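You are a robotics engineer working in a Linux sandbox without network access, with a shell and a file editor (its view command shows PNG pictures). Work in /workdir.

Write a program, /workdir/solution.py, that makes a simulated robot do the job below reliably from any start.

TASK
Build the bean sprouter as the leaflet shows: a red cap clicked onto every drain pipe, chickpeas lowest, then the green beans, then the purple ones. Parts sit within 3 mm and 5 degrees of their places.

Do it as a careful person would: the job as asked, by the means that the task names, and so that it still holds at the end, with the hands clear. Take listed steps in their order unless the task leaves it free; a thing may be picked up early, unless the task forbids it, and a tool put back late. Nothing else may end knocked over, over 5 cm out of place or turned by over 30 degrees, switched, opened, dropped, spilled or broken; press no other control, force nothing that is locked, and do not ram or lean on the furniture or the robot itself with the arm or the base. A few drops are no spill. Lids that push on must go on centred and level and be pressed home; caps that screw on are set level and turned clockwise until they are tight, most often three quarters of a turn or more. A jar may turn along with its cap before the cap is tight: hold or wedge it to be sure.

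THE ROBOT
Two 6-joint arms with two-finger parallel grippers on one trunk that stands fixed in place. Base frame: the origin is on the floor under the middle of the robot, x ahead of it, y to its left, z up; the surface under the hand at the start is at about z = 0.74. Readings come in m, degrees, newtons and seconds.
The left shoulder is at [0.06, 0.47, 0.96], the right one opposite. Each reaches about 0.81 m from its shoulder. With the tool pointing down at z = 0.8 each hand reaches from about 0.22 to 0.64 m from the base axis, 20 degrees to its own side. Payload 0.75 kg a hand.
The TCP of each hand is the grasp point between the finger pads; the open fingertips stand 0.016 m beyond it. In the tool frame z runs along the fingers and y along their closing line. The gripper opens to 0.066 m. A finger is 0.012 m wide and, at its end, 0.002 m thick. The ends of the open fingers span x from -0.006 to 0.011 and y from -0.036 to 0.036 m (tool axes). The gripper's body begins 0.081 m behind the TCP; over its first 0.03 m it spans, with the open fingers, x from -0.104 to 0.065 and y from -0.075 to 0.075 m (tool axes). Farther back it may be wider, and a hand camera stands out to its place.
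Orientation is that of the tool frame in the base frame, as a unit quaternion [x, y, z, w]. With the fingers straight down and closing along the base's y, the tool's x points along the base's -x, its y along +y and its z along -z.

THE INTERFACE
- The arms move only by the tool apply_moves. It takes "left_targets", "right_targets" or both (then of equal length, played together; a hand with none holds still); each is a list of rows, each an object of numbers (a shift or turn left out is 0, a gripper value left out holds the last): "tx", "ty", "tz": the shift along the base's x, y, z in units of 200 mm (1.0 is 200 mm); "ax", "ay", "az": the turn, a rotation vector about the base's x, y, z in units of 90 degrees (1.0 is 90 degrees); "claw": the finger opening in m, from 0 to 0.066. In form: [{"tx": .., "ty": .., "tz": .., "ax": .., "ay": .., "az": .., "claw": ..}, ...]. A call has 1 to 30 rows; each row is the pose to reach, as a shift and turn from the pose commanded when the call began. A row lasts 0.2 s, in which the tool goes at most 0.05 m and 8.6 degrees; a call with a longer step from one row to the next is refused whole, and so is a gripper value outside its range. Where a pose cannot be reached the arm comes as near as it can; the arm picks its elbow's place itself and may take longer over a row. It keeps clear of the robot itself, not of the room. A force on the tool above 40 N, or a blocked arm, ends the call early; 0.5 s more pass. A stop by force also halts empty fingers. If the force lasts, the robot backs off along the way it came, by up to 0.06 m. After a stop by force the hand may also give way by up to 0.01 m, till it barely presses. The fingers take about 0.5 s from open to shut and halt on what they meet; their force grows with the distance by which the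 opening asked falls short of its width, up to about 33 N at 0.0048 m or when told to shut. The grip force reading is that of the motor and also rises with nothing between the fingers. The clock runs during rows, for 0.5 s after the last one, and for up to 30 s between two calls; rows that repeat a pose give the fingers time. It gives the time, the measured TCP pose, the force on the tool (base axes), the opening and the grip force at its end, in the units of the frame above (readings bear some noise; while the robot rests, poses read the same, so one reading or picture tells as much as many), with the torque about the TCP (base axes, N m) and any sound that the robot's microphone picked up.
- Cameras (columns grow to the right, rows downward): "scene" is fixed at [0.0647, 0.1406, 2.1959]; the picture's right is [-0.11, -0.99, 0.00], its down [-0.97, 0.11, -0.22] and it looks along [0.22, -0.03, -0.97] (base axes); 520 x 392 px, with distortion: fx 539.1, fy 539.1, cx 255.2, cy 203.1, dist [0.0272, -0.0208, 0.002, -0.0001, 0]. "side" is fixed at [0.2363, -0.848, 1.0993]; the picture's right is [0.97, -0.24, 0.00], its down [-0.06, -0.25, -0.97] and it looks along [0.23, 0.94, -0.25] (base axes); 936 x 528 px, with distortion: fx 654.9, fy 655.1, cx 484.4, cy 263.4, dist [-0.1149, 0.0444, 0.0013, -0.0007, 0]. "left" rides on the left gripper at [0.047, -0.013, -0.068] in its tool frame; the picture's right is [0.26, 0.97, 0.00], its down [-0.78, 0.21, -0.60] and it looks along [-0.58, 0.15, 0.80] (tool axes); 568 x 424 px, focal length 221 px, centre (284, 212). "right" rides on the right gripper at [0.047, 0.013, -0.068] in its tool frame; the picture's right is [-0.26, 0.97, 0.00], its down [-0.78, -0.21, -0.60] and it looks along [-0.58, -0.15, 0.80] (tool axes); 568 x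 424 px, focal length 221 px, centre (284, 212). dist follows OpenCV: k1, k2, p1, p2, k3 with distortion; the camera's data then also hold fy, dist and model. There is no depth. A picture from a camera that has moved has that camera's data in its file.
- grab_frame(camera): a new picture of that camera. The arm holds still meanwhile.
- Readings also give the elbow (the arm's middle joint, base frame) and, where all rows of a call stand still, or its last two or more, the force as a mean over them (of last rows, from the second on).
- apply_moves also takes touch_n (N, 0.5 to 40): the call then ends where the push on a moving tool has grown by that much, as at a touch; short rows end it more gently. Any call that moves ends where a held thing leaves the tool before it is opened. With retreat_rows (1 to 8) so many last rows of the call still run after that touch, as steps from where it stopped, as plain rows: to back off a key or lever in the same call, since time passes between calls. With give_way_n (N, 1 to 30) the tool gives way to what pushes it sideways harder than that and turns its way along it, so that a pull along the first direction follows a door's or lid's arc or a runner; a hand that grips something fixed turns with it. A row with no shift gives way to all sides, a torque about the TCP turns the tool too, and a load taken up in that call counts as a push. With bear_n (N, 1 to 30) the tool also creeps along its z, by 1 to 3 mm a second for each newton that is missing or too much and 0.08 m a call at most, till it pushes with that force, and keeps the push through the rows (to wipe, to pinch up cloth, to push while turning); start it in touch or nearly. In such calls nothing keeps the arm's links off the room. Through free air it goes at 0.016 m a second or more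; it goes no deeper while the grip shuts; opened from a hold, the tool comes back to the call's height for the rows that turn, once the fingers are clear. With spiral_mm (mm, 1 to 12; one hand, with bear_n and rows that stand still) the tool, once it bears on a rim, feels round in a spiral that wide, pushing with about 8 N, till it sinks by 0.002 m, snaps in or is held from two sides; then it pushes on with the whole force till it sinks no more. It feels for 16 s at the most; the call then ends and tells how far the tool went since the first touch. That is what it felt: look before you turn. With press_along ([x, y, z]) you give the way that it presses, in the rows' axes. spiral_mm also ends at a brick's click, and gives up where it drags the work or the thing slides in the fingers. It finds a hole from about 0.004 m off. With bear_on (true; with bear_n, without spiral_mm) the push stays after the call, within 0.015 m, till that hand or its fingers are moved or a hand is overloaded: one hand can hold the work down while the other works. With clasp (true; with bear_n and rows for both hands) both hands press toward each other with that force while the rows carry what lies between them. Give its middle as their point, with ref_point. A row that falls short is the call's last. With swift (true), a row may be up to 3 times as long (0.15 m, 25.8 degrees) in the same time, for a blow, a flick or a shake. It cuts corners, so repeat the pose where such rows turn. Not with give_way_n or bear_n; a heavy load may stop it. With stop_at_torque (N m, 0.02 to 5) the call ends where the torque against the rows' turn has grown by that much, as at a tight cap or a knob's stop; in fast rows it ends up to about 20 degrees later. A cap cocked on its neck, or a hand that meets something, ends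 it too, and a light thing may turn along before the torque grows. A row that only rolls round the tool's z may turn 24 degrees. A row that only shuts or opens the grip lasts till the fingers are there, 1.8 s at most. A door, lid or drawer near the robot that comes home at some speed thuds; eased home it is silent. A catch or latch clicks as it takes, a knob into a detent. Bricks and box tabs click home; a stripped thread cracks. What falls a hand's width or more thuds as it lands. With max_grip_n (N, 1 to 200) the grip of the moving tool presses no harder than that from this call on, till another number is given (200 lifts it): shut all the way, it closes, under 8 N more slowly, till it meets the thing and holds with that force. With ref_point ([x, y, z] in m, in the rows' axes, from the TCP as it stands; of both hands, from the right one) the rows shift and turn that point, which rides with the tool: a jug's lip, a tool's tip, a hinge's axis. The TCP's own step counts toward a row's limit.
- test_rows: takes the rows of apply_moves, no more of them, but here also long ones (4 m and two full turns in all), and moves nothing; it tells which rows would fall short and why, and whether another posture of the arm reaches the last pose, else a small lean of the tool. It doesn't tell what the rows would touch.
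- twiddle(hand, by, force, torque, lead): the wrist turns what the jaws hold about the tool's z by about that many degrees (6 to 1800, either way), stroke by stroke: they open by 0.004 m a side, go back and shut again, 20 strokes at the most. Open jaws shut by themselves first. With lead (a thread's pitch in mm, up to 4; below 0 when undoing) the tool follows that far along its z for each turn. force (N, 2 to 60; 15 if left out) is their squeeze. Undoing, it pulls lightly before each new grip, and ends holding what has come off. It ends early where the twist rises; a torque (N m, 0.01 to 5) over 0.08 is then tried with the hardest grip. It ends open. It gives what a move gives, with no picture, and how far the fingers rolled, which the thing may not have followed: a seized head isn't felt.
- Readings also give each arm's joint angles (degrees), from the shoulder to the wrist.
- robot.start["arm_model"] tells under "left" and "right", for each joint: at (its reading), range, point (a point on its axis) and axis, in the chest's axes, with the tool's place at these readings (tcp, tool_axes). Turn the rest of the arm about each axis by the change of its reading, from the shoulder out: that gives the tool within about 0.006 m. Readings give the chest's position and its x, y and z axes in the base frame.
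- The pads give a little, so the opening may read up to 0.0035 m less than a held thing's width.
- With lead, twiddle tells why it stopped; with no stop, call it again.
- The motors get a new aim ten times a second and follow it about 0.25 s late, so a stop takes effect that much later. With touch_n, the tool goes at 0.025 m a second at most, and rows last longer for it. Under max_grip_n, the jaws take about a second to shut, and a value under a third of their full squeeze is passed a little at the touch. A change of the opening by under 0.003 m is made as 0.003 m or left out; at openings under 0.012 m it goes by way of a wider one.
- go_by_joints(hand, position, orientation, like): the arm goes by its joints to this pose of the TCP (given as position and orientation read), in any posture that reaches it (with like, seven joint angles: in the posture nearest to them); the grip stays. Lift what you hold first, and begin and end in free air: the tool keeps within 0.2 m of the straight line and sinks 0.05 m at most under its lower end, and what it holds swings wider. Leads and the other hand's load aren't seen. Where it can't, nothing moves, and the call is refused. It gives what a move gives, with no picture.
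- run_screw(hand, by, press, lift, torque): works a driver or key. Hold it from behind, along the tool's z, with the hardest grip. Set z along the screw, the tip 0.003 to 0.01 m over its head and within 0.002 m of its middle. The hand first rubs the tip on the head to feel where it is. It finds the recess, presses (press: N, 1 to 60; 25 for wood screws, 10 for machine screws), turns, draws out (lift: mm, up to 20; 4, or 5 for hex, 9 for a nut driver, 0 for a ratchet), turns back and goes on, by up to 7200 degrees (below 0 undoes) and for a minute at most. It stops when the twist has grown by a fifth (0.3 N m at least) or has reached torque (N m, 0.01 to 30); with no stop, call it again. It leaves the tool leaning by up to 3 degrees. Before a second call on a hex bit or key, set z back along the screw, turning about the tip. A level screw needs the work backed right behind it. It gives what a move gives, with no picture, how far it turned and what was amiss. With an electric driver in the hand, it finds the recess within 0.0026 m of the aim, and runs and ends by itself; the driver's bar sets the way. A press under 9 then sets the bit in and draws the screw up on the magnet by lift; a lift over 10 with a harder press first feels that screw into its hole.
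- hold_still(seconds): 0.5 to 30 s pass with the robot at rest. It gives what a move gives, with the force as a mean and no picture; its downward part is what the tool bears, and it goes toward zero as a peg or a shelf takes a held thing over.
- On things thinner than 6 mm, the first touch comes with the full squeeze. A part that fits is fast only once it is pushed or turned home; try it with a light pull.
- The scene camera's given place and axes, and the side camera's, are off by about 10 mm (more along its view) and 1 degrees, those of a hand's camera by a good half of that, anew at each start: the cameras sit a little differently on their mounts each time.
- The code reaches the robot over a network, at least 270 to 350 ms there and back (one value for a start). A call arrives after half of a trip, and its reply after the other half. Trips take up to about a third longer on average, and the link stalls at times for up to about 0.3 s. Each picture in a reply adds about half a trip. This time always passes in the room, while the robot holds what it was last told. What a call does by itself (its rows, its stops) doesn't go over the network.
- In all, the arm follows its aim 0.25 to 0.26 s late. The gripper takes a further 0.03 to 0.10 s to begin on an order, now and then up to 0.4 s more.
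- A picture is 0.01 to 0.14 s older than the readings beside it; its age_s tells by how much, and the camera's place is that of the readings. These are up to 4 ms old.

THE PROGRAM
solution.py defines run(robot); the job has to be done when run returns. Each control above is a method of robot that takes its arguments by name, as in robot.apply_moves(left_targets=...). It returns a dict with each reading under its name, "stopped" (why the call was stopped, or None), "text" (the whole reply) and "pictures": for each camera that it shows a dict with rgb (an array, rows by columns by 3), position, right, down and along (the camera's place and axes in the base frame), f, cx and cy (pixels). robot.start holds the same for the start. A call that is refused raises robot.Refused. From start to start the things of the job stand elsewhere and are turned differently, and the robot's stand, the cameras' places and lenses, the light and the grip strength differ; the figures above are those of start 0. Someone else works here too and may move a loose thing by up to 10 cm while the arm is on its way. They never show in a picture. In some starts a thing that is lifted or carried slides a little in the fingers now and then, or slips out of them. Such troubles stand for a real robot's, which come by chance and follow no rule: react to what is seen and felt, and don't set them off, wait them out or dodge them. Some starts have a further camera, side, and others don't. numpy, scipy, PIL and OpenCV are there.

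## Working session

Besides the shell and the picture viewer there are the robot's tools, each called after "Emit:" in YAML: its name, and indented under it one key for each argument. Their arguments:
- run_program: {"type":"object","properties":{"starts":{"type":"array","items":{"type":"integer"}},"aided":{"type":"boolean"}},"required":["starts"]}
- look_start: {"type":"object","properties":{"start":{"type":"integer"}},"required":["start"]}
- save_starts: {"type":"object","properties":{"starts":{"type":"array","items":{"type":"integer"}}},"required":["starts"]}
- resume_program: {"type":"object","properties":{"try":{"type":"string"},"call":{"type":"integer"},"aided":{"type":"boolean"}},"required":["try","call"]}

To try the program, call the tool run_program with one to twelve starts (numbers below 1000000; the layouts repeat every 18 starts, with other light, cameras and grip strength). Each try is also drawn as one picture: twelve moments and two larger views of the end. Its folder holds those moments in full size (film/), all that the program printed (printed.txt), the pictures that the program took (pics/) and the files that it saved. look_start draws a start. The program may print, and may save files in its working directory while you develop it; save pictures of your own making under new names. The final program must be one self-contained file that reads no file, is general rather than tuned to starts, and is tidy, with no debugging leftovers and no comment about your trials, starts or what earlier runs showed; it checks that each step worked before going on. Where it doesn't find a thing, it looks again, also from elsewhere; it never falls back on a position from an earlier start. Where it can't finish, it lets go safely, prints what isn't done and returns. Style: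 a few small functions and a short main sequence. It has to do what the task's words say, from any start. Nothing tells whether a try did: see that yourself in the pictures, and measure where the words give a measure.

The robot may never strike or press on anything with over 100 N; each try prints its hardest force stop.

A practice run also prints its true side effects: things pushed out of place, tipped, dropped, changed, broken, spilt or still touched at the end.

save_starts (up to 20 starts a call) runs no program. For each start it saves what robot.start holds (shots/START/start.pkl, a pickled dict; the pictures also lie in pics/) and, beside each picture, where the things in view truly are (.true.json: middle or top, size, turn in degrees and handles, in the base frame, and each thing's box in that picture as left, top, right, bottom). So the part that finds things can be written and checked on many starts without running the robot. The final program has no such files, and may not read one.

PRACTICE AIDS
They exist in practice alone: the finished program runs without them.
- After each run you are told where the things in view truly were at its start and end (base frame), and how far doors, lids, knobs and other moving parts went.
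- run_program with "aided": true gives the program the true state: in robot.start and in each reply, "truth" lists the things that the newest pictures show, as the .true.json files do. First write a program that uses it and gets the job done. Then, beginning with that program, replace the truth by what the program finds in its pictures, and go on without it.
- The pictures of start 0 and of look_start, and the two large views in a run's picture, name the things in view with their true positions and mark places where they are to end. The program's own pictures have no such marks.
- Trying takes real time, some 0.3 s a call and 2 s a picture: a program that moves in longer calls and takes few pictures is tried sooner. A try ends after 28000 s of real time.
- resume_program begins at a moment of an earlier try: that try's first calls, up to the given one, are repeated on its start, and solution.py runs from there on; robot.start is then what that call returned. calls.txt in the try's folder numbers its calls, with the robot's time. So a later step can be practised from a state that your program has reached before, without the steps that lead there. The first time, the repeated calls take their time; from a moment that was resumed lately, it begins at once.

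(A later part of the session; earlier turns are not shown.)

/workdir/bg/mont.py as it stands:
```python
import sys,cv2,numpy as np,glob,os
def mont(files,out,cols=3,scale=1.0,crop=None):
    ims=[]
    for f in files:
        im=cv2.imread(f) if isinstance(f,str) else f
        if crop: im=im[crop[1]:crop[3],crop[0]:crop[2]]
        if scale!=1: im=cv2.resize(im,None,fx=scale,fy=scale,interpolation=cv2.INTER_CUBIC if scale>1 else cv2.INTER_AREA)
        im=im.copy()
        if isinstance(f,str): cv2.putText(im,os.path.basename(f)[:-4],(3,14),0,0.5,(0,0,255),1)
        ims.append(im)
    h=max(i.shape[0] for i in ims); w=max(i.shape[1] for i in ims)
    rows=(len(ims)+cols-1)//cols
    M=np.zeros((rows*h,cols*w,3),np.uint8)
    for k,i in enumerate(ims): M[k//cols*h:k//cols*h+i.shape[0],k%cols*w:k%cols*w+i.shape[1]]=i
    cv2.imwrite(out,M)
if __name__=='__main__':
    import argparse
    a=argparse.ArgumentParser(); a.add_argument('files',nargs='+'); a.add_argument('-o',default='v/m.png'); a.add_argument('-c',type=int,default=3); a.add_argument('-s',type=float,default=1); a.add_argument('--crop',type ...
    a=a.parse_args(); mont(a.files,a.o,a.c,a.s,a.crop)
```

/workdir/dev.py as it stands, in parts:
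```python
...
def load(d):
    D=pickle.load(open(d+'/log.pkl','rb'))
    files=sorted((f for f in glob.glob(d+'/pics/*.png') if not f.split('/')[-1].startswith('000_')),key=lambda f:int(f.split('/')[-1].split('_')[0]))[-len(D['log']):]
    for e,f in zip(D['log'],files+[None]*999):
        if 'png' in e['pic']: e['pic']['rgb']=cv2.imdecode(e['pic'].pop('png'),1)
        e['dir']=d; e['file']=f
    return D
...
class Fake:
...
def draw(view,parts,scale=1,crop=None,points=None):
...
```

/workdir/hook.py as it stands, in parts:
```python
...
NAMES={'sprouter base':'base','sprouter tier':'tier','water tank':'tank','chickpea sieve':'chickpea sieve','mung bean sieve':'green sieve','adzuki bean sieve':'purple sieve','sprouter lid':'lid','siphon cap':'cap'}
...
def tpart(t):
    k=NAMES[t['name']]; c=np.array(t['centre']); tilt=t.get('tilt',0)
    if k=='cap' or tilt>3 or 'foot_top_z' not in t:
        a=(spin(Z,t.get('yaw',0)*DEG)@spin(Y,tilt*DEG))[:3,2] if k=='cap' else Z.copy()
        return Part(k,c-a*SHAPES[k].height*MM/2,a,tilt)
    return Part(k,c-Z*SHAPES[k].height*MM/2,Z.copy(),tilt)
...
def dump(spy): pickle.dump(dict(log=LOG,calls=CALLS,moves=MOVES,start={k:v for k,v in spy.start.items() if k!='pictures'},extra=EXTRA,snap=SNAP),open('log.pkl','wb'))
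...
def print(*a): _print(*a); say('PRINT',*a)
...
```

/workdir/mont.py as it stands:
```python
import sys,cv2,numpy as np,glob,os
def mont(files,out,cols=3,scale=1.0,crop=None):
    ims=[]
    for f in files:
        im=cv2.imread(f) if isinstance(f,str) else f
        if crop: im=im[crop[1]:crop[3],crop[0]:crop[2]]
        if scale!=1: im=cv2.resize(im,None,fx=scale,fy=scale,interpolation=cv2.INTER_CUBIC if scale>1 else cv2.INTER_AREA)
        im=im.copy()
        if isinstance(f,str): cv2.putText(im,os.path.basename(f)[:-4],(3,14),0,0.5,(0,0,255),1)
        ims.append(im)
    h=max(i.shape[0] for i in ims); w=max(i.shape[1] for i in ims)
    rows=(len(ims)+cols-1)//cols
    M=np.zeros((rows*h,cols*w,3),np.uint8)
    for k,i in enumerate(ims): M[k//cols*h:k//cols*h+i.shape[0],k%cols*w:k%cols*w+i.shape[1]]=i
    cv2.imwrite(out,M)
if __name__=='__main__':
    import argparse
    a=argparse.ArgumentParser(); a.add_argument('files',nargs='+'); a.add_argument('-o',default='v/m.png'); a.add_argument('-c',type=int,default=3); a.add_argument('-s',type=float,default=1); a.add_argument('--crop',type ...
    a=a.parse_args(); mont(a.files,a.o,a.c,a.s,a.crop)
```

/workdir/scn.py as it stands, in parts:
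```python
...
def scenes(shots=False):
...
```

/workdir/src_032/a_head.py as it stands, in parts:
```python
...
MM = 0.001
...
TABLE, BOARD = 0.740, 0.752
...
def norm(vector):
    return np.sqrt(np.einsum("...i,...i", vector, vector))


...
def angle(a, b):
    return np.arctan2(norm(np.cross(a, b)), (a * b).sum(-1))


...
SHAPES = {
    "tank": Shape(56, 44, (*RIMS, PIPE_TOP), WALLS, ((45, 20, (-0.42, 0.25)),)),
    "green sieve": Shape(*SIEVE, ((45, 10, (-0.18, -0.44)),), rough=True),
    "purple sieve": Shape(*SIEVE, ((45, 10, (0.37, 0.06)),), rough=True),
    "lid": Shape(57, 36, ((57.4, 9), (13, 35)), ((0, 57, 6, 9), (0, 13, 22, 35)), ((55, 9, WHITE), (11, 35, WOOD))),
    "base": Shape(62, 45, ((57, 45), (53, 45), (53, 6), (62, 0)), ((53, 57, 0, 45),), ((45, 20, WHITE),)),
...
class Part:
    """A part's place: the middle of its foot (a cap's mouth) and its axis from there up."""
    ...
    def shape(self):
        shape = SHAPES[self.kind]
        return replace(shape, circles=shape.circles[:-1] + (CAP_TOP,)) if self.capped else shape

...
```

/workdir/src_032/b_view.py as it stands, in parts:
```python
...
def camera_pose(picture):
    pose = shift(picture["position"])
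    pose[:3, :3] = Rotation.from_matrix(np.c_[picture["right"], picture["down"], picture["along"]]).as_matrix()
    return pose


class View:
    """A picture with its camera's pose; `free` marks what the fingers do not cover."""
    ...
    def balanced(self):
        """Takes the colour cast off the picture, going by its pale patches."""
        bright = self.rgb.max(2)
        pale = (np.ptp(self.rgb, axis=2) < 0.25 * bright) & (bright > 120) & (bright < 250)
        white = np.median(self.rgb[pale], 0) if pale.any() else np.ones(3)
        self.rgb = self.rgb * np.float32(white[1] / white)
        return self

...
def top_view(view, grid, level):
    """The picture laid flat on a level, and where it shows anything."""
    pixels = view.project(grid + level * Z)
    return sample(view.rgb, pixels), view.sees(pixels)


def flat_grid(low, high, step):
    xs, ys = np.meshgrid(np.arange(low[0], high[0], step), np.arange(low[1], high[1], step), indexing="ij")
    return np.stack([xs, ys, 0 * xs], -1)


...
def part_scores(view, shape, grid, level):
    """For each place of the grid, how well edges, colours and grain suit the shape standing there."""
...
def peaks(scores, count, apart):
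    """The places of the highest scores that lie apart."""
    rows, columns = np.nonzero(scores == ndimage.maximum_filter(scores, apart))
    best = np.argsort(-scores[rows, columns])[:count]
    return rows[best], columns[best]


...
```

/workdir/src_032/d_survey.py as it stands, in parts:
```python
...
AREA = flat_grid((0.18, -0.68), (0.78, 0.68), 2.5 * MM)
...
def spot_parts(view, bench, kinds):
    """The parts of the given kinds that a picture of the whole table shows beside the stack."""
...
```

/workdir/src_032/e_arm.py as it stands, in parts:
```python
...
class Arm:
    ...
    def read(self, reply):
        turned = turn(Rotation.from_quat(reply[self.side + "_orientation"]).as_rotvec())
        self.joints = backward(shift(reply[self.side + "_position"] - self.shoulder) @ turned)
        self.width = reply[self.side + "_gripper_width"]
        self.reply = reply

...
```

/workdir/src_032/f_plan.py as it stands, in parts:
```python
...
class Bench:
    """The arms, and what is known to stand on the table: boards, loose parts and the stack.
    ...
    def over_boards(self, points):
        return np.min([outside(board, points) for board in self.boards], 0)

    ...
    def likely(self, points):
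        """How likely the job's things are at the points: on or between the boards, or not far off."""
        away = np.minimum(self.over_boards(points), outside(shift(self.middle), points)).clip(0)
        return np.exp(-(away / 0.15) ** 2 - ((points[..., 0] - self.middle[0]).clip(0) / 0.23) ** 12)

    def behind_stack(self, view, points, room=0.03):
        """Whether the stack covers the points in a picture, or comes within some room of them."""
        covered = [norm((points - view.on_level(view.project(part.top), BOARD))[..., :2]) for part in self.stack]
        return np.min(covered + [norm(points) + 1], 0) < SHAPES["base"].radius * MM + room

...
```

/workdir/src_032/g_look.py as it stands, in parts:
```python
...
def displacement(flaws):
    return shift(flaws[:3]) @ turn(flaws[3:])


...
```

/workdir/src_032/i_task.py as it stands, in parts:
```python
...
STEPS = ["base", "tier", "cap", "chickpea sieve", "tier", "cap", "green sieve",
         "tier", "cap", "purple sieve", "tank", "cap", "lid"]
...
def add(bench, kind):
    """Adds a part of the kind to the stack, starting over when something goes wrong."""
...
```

```bash
cd /workdir; cat > t78.py <<'E'
exec(open('dev.py').read())
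d='runs/032_start140'; D=load(d); snaps={n:pickle.loads(s) for n,s in D['snap'].items()}
ns=sorted(snaps)
for n in ns[:6]: print(n,snaps[n]['tag'],[(p['kind'][:4],(p['foot'][:2]/MM).round(),round(float(p['quality']),2)) for p in snaps[n]['loose'] if p['kind'] in('tier','tank','base')])
e=[e for e in D['log'] if e['cam']=='scene' and e['n']>109][0]; print(e['n'],[(t['name'][-5:],t['centre']) for t in e['truth'] if 'tier' in t['name']])
S=snaps[109]; rob=Fake(D['start']); b=Bench.__new__(Bench); b.boards=S['boards']; b.stack=[Part(**p) for p in S['stack']]
e['pic']['rgb']=cv2.imread(e['file'])[:,:,::-1]; v=View(e['pic'],camera_pose(e['pic'])@displacement(S['scene_flaws'])).balanced()
P=spot_parts(v,b,STEPS[2:]); print([(p.kind,(p.foot[:2]/MM).round(),round(float(p.quality),2)) for p in P])
sc=b.likely(AREA)*~b.behind_stack(v,AREA)*part_scores(v,SHAPES['tier'],AREA,BOARD); r,c=peaks(sc,8,15); print([((AREA[i,j,:2]/MM).round(),round(sc[i,j],2)) for i,j in zip(r,c)])
cv2.imwrite('v/m.png',draw(v,[p for p in P if p.kind in('tier','tank')],3,(60,60,440,330)))
E
python3 t78.py
```

```text
61 base [('tank', array([410., 137.]), 0.77), ('base', array([525., -25.]), 0.73), ('tier', array([555., 282.]), 0.67), ('tier', array([555., 137.]), 0.64), ('tier', array([328., 225.]), 0.5)]
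75 tier [('tank', array([410., 137.]), 0.77), ('tier', array([555., 282.]), 0.66), ('tier', array([555., 137.]), 0.65), ('tier', array([328., 225.]), 0.51)]
95 mount [('tank', array([410., 137.]), 0.78), ('tier', array([555., 282.]), 0.65), ('tier', array([328., 225.]), 0.52)]
109 cap [('tank', array([410., 137.]), 0.78), ('tier', array([555., 282.]), 0.65), ('tier', array([328., 225.]), 0.52)]
239 mount [('tank', array([410., 137.]), 0.77), ('tier', array([578., 270.]), 0.63), ('tier', array([443., 285.]), 0.52)]
249 chickpea sieve [('tank', array([410., 137.]), 0.77), ('tier', array([578., 270.]), 0.63), ('tier', array([443., 285.]), 0.52)]
112 [(' tier', [0.557, 0.282, 0.774]), (' tier', [0.337, -0.016, 0.801]), (' tier', [0.412, 0.282, 0.774])]
[('tank', array([410., 137.]), 0.77), ('green sieve', array([ 585., -405.]), 0.63), ('purple sieve', array([ 398., -213.]), 0.73), ('lid', array([ 403., -373.]), 0.73), ('chickpea sieve', array([ 545., -208.]), 0.65), ('tier', array([555., 282.]), 0.67), ('tier', array([328., 225.]), 0.5), ('cap', array([ 256., -345.]), 0.97), ('cap', array([308., 108.]), 1.0), ('cap', array([520., 375.]), 0.98)]
[(array([410., 137.]), np.float64(0.88)), (array([555., 282.]), np.float64(0.67)), (array([ 398., -205.]), np.float64(0.63)), (array([ 403., -375.]), np.float64(0.6)), (array([ 585., -410.]), np.float64(0.58)), (array([ 548., -213.]), np.float64(0.56)), (array([328., 225.]), np.float64(0.5)), (array([408., 282.]), np.float64(0.48))]
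```

View /workdir/v/m.png

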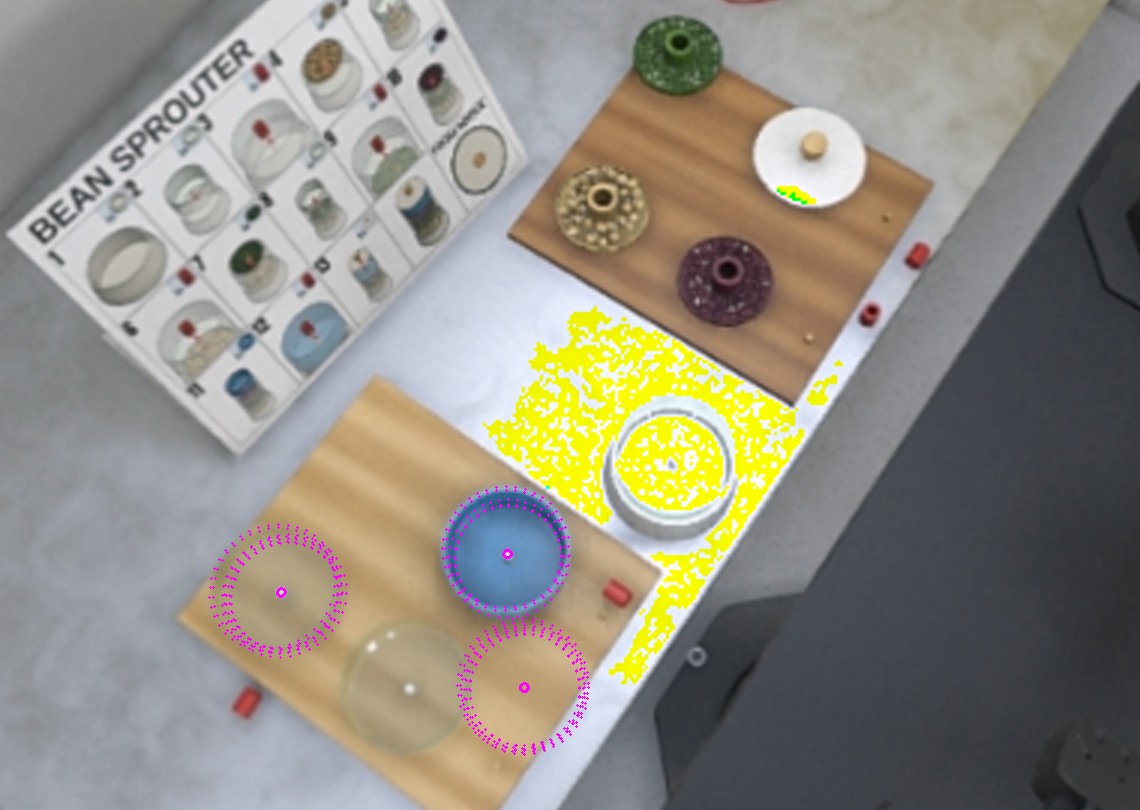

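```bash
cd /workdir; ls runs | sed 's/_start.*//' | uniq -c | tr '\n' ' '; cat > t79.py <<'E'
exec(open('dev.py').read())
# dataset of scene pictures with truth
out=[]
for d in sorted(glob.glob('runs/02[2-79]_*')+glob.glob('runs/03*_*')):
    try: D=load(d)
    except Exception as ex: continue
    snaps={n:pickle.loads(s) for n,s in D['snap'].items()}
    if not snaps: continue
    last=None
    for e in D['log']:
        if e['cam']!='scene' or not e['truth'] or e['n']<min(snaps): continue
        S=snaps[max(n for n in snaps if n<=e['n'])]
        k=len(S['stack'])
        if k>7 or k==last or k not in(0,2,3,5,7): continue
        last=k
        out.append(dict(d=d,n=e['n'],file=e['file'],pic=e['pic'],truth=e['truth'],boards=S['boards'],stack=S['stack'],flaws=S['scene_flaws']))
pickle.dump(out,open('v/scenes.pkl','wb')); print(len(out),len({o['d'] for o in out}))
E
python3 t79.py
```

```text
      1 002       2 003       1 004       1 005       2 006       2 008       1 009       1 010       1 011       1 012      12 013       4 014       4 015       1 016       4 017       1 018       8 019       1 020       1 021      12 022       1 023       1 024      10 025       1 026       1 027      12 028      10 029      12 030      12 031      12 032 338 68
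```

```bash
cd /workdir; cat > t80.py <<'E'
exec(open('dev.py').read())
def scenes(step=1):
    for o in pickle.load(open('v/scenes.pkl','rb'))[::step]:
        b=Bench.__new__(Bench); b.boards=o['boards']; b.stack=[Part(**p) for p in o['stack']]
        pic=dict(o['pic'],rgb=cv2.imread(o['file'])[:,:,::-1]); v=View(pic,camera_pose(pic)@displacement(o['flaws'])).balanced()
        T=[tpart(t) for t in o['truth'] if t['name'] in NAMES]
        if b.stack: T=[t for t in T if norm((t.foot-b.stack[0].foot)[:2])>.05]
        yield o,b,v,T
if __name__=='__main__' and len(sys.argv)==1:
    C=[]
    for o,b,v,T in scenes():
        sh=SHAPES['tier']; free=b.likely(AREA)*~b.behind_stack(v,AREA)
        sc=free*part_scores(v,sh,AREA,BOARD)
        for t in T:
            if t.kind not in('tier','cap'): sc*=norm((AREA-t.foot)[...,:2])>(56+t.shape.radius-16)*MM
        tiers=[t for t in T if t.kind=='tier']; r,c=peaks(sc,7,9)
        for i,j in zip(r,c):
            dist=min([norm((AREA[i,j]-t.foot)[:2]) for t in tiers]+[9])
            C.append(dict(d=o['d'],n=o['n'],ij=(i,j),s=sc[i,j],dist=dist,nt=len(tiers)))
    pickle.dump(C,open('v/cands.pkl','wb'))
    import itertools
    M=[]
    for k,g in itertools.groupby(C,lambda c:(c['d'],c['n'])):
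        g=list(g); t=[c['s'] for c in g if c['dist']<.022]; f=[c['s'] for c in g if c['dist']>.06]
        if g[0]['nt']: M.append((sorted(t)[::-1][:g[0]['nt']][-1]-max(f+[0]) if len(t)>=g[0]['nt'] else -1,k,np.round(t,2),np.round(f[:2],2)))
    M.sort(key=lambda m:m[0]); np.set_printoptions(precision=2)
    for m in M[:25]: print('%.2f'%m[0],*m[1:])
    print(len(M),np.percentile([m[0] for m in M],[5,10,25,50]))
E
export OMP_NUM_THREADS=1 OPENBLAS_NUM_THREADS=1; time python3 t80.py
```

```text
Traceback (most recent call last):
  File "/workdir/t80.py", line 12, in <module>
    sh=SHAPES['tier']; free=b.likely(AREA)*~b.behind_stack(v,AREA)
                                            ~~~~~~~~~~~~~~^^^^^^^^
  File "/workdir/src/f_plan.py", line 103, in behind_stack
    covered = [norm((points - view.on_level(view.project(part.top), BOARD))[..., :2]) for part in self.stack]
                                                         ^^^^^^^^
  File "/workdir/src/a_head.py", line 151, in top
    return self.foot + self.axis * self.shape.height * MM
                                   ^^^^^^^^^^
  File "/workdir/src/a_head.py", line 146, in shape
    shape = SHAPES[self.kind]
            ~~~~~~^^^^^^^^^^^
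KeyError: 'chickpeas'

real	0m1.950s
user	0m1.851s
sys	0m0.141s
```

```bash
cd /workdir; sed -i "s/b.stack=\[Part(\*\*p) for p in o\['stack'\]\]/b.stack=[Part(**p) for p in o['stack'] if p['kind'] in SHAPES]/" t80.py; export OMP_NUM_THREADS=1 OPENBLAS_NUM_THREADS=1; time python3 t80.py
```

```text
-0.05 ('runs/025_start98', 64) [0.55 0.49 0.41 0.4 ] [0.46 0.38]
-0.03 ('runs/031_start140', 111) [0.68 0.47] [0.5  0.33]
-0.03 ('runs/025_start98', 250) [0.41] [0.44 0.36]
-0.02 ('runs/032_start140', 61) [0.67 0.64 0.47] [0.5  0.33]
-0.02 ('runs/025_start98', 125) [0.52 0.41 0.39] [0.43 0.39]
-0.02 ('runs/031_start140', 62) [0.67 0.64 0.47] [0.49 0.33]
-0.02 ('runs/032_start140', 112) [0.67 0.48] [0.5  0.34]
-0.01 ('runs/025_start94', 236) [0.48] [0.5  0.36]
-0.01 ('runs/025_start98', 183) [0.53 0.42] [0.42 0.36]
-0.00 ('runs/025_start98', 302) [0.43] [0.43 0.37]
-0.00 ('runs/025_start94', 114) [0.5  0.49 0.48] [0.49 0.36]
0.00 ('runs/025_start94', 329) [0.49 0.34] [0.49 0.37]
0.01 ('runs/025_start94', 166) [0.5  0.5  0.49] [0.48 0.38]
0.02 ('runs/030_start137', 295) [0.58] [0.56 0.43]
0.02 ('runs/025_start99', 243) [0.45] [0.43 0.37]
0.02 ('runs/025_start99', 315) [0.45] [0.43 0.38]
0.02 ('runs/031_start140', 264) [0.5] [0.48 0.43]
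0.03 ('runs/025_start94', 60) [0.54 0.5  0.49 0.48] [0.46 0.38]
0.03 ('runs/025_start99', 164) [0.48 0.46 0.36] [0.43 0.38]
0.03 ('runs/031_start140', 358) [0.5] [0.46 0.43]
0.03 ('runs/031_start149', 321) [0.47] [0.44 0.44]
0.03 ('runs/031_start149', 129) [0.64 0.47] [0.44 0.38]
0.04 ('runs/025_start99', 61) [0.52 0.49 0.46] [0.43 0.37]
0.04 ('runs/022_start77', 60) [0.66 0.64 0.53] [0.49 0.37]
0.04 ('runs/029_start112', 215) [0.48 0.44] [0.44 0.36]
338 [0.03 0.04 0.08 0.14]
real	1m34.491s
user	1m35.107s
sys	0m4.725s
```

```bash
cd /workdir; cat > t81.py <<'E'
sys_argv=__import__('sys').argv; sys_argv.append('x')
exec(open('t80.py').read())
C=pickle.load(open('v/cands.pkl','rb')); by={}
for c in C: by.setdefault((c['d'],c['n']),[]).append(c)
for o,b,v,T in scenes():
    for c in by[o['d'],o['n']]:
        p=AREA[c['ij']]; g=flat_grid(p-.09,p+.0901,.0025)
        c['img']=top_view(v,g,BOARD+.025)[0]; c['board']=b.over_boards(p)
pickle.dump(C,open('v/cands2.pkl','wb'))
def row(L): return np.hstack([cv2.putText(cv2.resize(c['img'].clip(0,255).astype(np.uint8)[::-1,::-1,::-1].copy(),None,fx=1.6,fy=1.6,interpolation=cv2.INTER_CUBIC),'%.2f'%c['s'],(2,12),0,.4,(0,0,255)) for c in L])
def uniq(L):
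    s=set(); return [c for c in L if c['d'] not in s and not s.add(c['d'])]
t=uniq(sorted([c for c in C if c['dist']<.012],key=lambda c:c['s'])); f=uniq(sorted([c for c in C if c['dist']>.06],key=lambda c:-c['s']))
cv2.imwrite('v/m.png',np.vstack([row(t[:10]),row(t[10:20]),row(f[:10]),row(f[10:20])]))
E
export OMP_NUM_THREADS=1 OPENBLAS_NUM_THREADS=1; python3 t81.py
```

```text
(no output)
```

View /workdir/v/m.png

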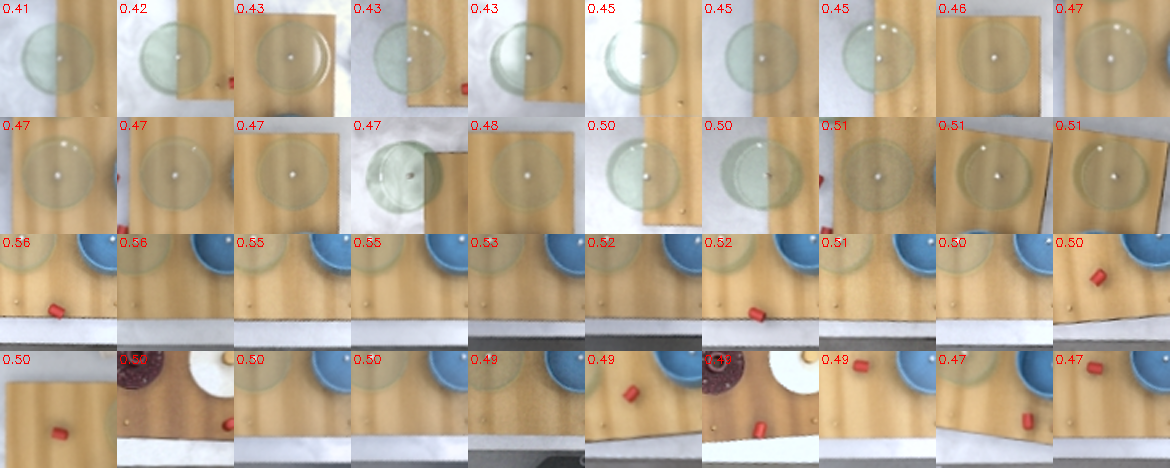

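```bash
cd /workdir; cat > t82.py <<'E'
import pickle,numpy as np,cv2,itertools
np.set_printoptions(precision=2,suppress=True,linewidth=200)
C=pickle.load(open('v/cands2.pkl','rb'))
o=(np.arange(73)-36)*2.5; A=o[:,None]+1j*o
def tinge(img,w,blur,soft,r=54,width=4):
    L=np.log(img[:73,:73]+5)@np.float32(w); dx,dy=np.gradient(cv2.GaussianBlur(L,(0,0),blur)); s=dx+1j*dy; s/=abs(s)+soft
    k=np.exp(-((abs(A)-r)/width)**2-1j*np.angle(A)); return (s*k).sum().real/abs(k).sum()
def margins(f):
    M=[]
    for k,g in itertools.groupby(C,lambda c:(c['d'],c['n'])):
        g=list(g); t=sorted([f(c) for c in g if c['dist']<.022])[::-1]; p=[f(c) for c in g if c['dist']>.06]
        if g[0]['nt'] and len(t)>=g[0]['nt']: M.append((t[g[0]['nt']-1]-max(p+[0]))/t[g[0]['nt']-1])
    return np.percentile(M,[0,1,5,10,50])
print('now',margins(lambda c:c['s']))
for w in([1,-1,0],[1,0,-1],[2,-1,-1],[1,-1.5,.5],[1.2,-1,0]):
  for blur,soft in((1.3,.003),(2,.002),(2,.005)):
    for c in C: c['t']=tinge(c['img'],w,blur,soft)
    t=np.array([c['t'] for c in C if c['dist']<.012]); f=np.array([c['t'] for c in C if c['dist']>.06])
    print(w,blur,soft,'true',np.percentile(t,[0,1,10,50]),'false',np.percentile(f,[50,90,99,100]),'margin',margins(lambda c:c['s']*max(c['t'],0)),margins(lambda c:c['s']+c['t']))
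E
export OMP_NUM_THREADS=1 OPENBLAS_NUM_THREADS=1; python3 t82.py
```

```text
now [-0.12 -0.05  0.06  0.09  0.25]
[1, -1, 0] 1.3 0.003 true [0.01 0.3  0.4  0.56] false [-0.15  0.12  0.32  0.49] margin [0.43 0.55 0.64 0.7  0.93] [0.24 0.34 0.4  0.46 0.63]
[1, -1, 0] 2 0.002 true [0.13 0.31 0.46 0.64] false [-0.19  0.14  0.38  0.53] margin [0.4  0.52 0.6  0.68 0.92] [0.22 0.31 0.38 0.43 0.65]
[1, -1, 0] 2 0.005 true [0.1  0.25 0.36 0.5 ] false [-0.18  0.12  0.29  0.46] margin [0.39 0.51 0.61 0.69 0.92] [0.24 0.29 0.39 0.44 0.62]
[1, 0, -1] 1.3 0.003 true [-0.18 -0.09  0.07  0.24] false [-0.19  0.15  0.37  0.52] margin [nan nan nan nan nan] [-0.63 -0.21 -0.04  0.05  0.44]
[1, 0, -1] 2 0.002 true [-0.21 -0.14  0.06  0.2 ] false [-0.25  0.16  0.44  0.59] margin [nan nan nan nan nan] [-0.93 -0.48 -0.2  -0.06  0.43]
[1, 0, -1] 2 0.005 true [-0.11 -0.06  0.09  0.22] false [-0.24  0.14  0.36  0.48] margin [nan nan nan nan nan] [-0.44 -0.15 -0.04  0.05  0.49]
[2, -1, -1] 1.3 0.003 true [0.04 0.27 0.41 0.54] false [-0.2   0.15  0.38  0.58] margin [-0.12  0.25  0.56  0.61  0.92] [0.01 0.17 0.33 0.38 0.6 ]
[2, -1, -1] 2 0.002 true [0.18 0.32 0.47 0.6 ] false [-0.25  0.17  0.46  0.64] margin [-0.05  0.29  0.49  0.58  0.94] [0.01 0.16 0.29 0.36 0.65]
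[2, -1, -1] 2 0.005 true [0.15 0.28 0.38 0.51] false [-0.24  0.15  0.39  0.54] margin [0.03 0.26 0.49 0.57 0.93] [0.08 0.17 0.29 0.35 0.62]
[1, -1.5, 0.5] 1.3 0.003 true [0.12 0.2  0.3  0.48] false [-0.09  0.11  0.28  0.5 ] margin [0.29 0.41 0.62 0.7  0.91] [0.22 0.24 0.38 0.43 0.57]
[1, -1.5, 0.5] 2 0.002 true [0.21 0.28 0.4  0.59] false [-0.12  0.12  0.33  0.5 ] margin [0.28 0.5  0.61 0.73 0.92] [0.18 0.29 0.38 0.48 0.62]
[1, -1.5, 0.5] 2 0.005 true [0.17 0.21 0.3  0.45] false [-0.1   0.1   0.25  0.46] margin [0.3  0.4  0.63 0.72 0.92] [0.2  0.25 0.39 0.45 0.58]
[1.2, -1, 0] 1.3 0.003 true [0.06 0.26 0.36 0.55] false [-0.25  0.    0.23  0.49] margin [0.34 0.67 0.78 0.86 1.  ] [0.2  0.44 0.52 0.57 0.71]
[1.2, -1, 0] 2 0.002 true [0.16 0.27 0.43 0.63] false [-0.33 -0.02  0.26  0.49] margin [0.47 0.7  0.8  0.85 1.  ] [0.27 0.46 0.55 0.58 0.76]
[1.2, -1, 0] 2 0.005 true [0.13 0.22 0.35 0.52] false [-0.29  0.01  0.21  0.46] margin [0.35 0.65 0.79 0.85 1.  ] [0.22 0.42 0.53 0.55 0.72]/workdir/t82.py:12: RuntimeWarning: invalid value encountered in scalar divide
  if g[0]['nt'] and len(t)>=g[0]['nt']: M.append((t[g[0]['nt']-1]-max(p+[0]))/t[g[0]['nt']-1])
/workdir/t82.py:12: RuntimeWarning: divide by zero encountered in scalar divide
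  if g[0]['nt'] and len(t)>=g[0]['nt']: M.append((t[g[0]['nt']-1]-max(p+[0]))/t[g[0]['nt']-1])
numpy/lib/_function_base_impl.py:4671: RuntimeWarning: invalid value encountered in subtract
  diff_b_a = subtract(b, a)
```

```bash
cd /workdir && ls && wc -l src/*
```

```text
all.sh
allq.sh
ba.py
base.py
bg
build.py
caps.py
dev.py
e1.py
e2.py
e3.py
e4.py
ed.py
exp1.py
exp2.py
exp3.py
exp4.py
exp5.py
fake.py
fric.py
hook.py
hook_old.py
hull.py
judge.py
kin.py
kinfit.py
log.pkl
mont.py
pc.py
pics
prof.py
prof2.py
profile_rz.py
pv.py
runs
runs_003_start0.cam
runs_003_start6.cam
scn.py
shots
showrec.py
sim.py
solution.py
solution_028.py
src
src_017
src_022
src_025
src_028
src_029
src_030
src_031
src_032
stackpics.pkl
start0
t1.py
t10.py
t11.py
t12.py
t13.py
t14.py
t15.py
t16.py
t17.py
t18.py
t19.py
t2.py
t20.py
t21.py
t22.py
t23.py
t24.py
t25.py
t26.py
t27.py
t28.py
t29.py
t3.py
t30.py
t31.py
t32.py
t33.py
t34.py
t35.py
t36.py
t37.py
t38.py
t39.py
t4.py
t40.py
t41.py
t42.py
t43.py
t44.py
t45.py
t46.py
t47.py
t48.py
t49.py
t5.py
t50.py
t51.py
t52.py
t53.py
t54.py
t55.py
t56.py
t57.py
t58.py
t59.py
t6.py
t60.py
t61.py
t62.py
t63.py
t64.py
t65.py
t66.py
t67.py
t68.py
t69.py
t7.py
t70.py
t71.py
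t72.py
t73.py
t74.py
t75.py
t76.py
t77.py
t78.py
t79.py
t8.py
t80.py
t81.py
t82.py
t9.py
tq.sh
tr.sh
truecam.py
v
x1.py
x2.py
x3.py
x4.py
x5.py
x6.py
x7.py
x8.py
x9.py
  200 src/a_head.py
  213 src/b_view.py
  102 src/c_cap.py
   37 src/d_survey.py
  202 src/e_arm.py
  216 src/f_plan.py
  110 src/g_look.py
  159 src/h_hand.py
  391 src/i_task.py
 1630 total
```

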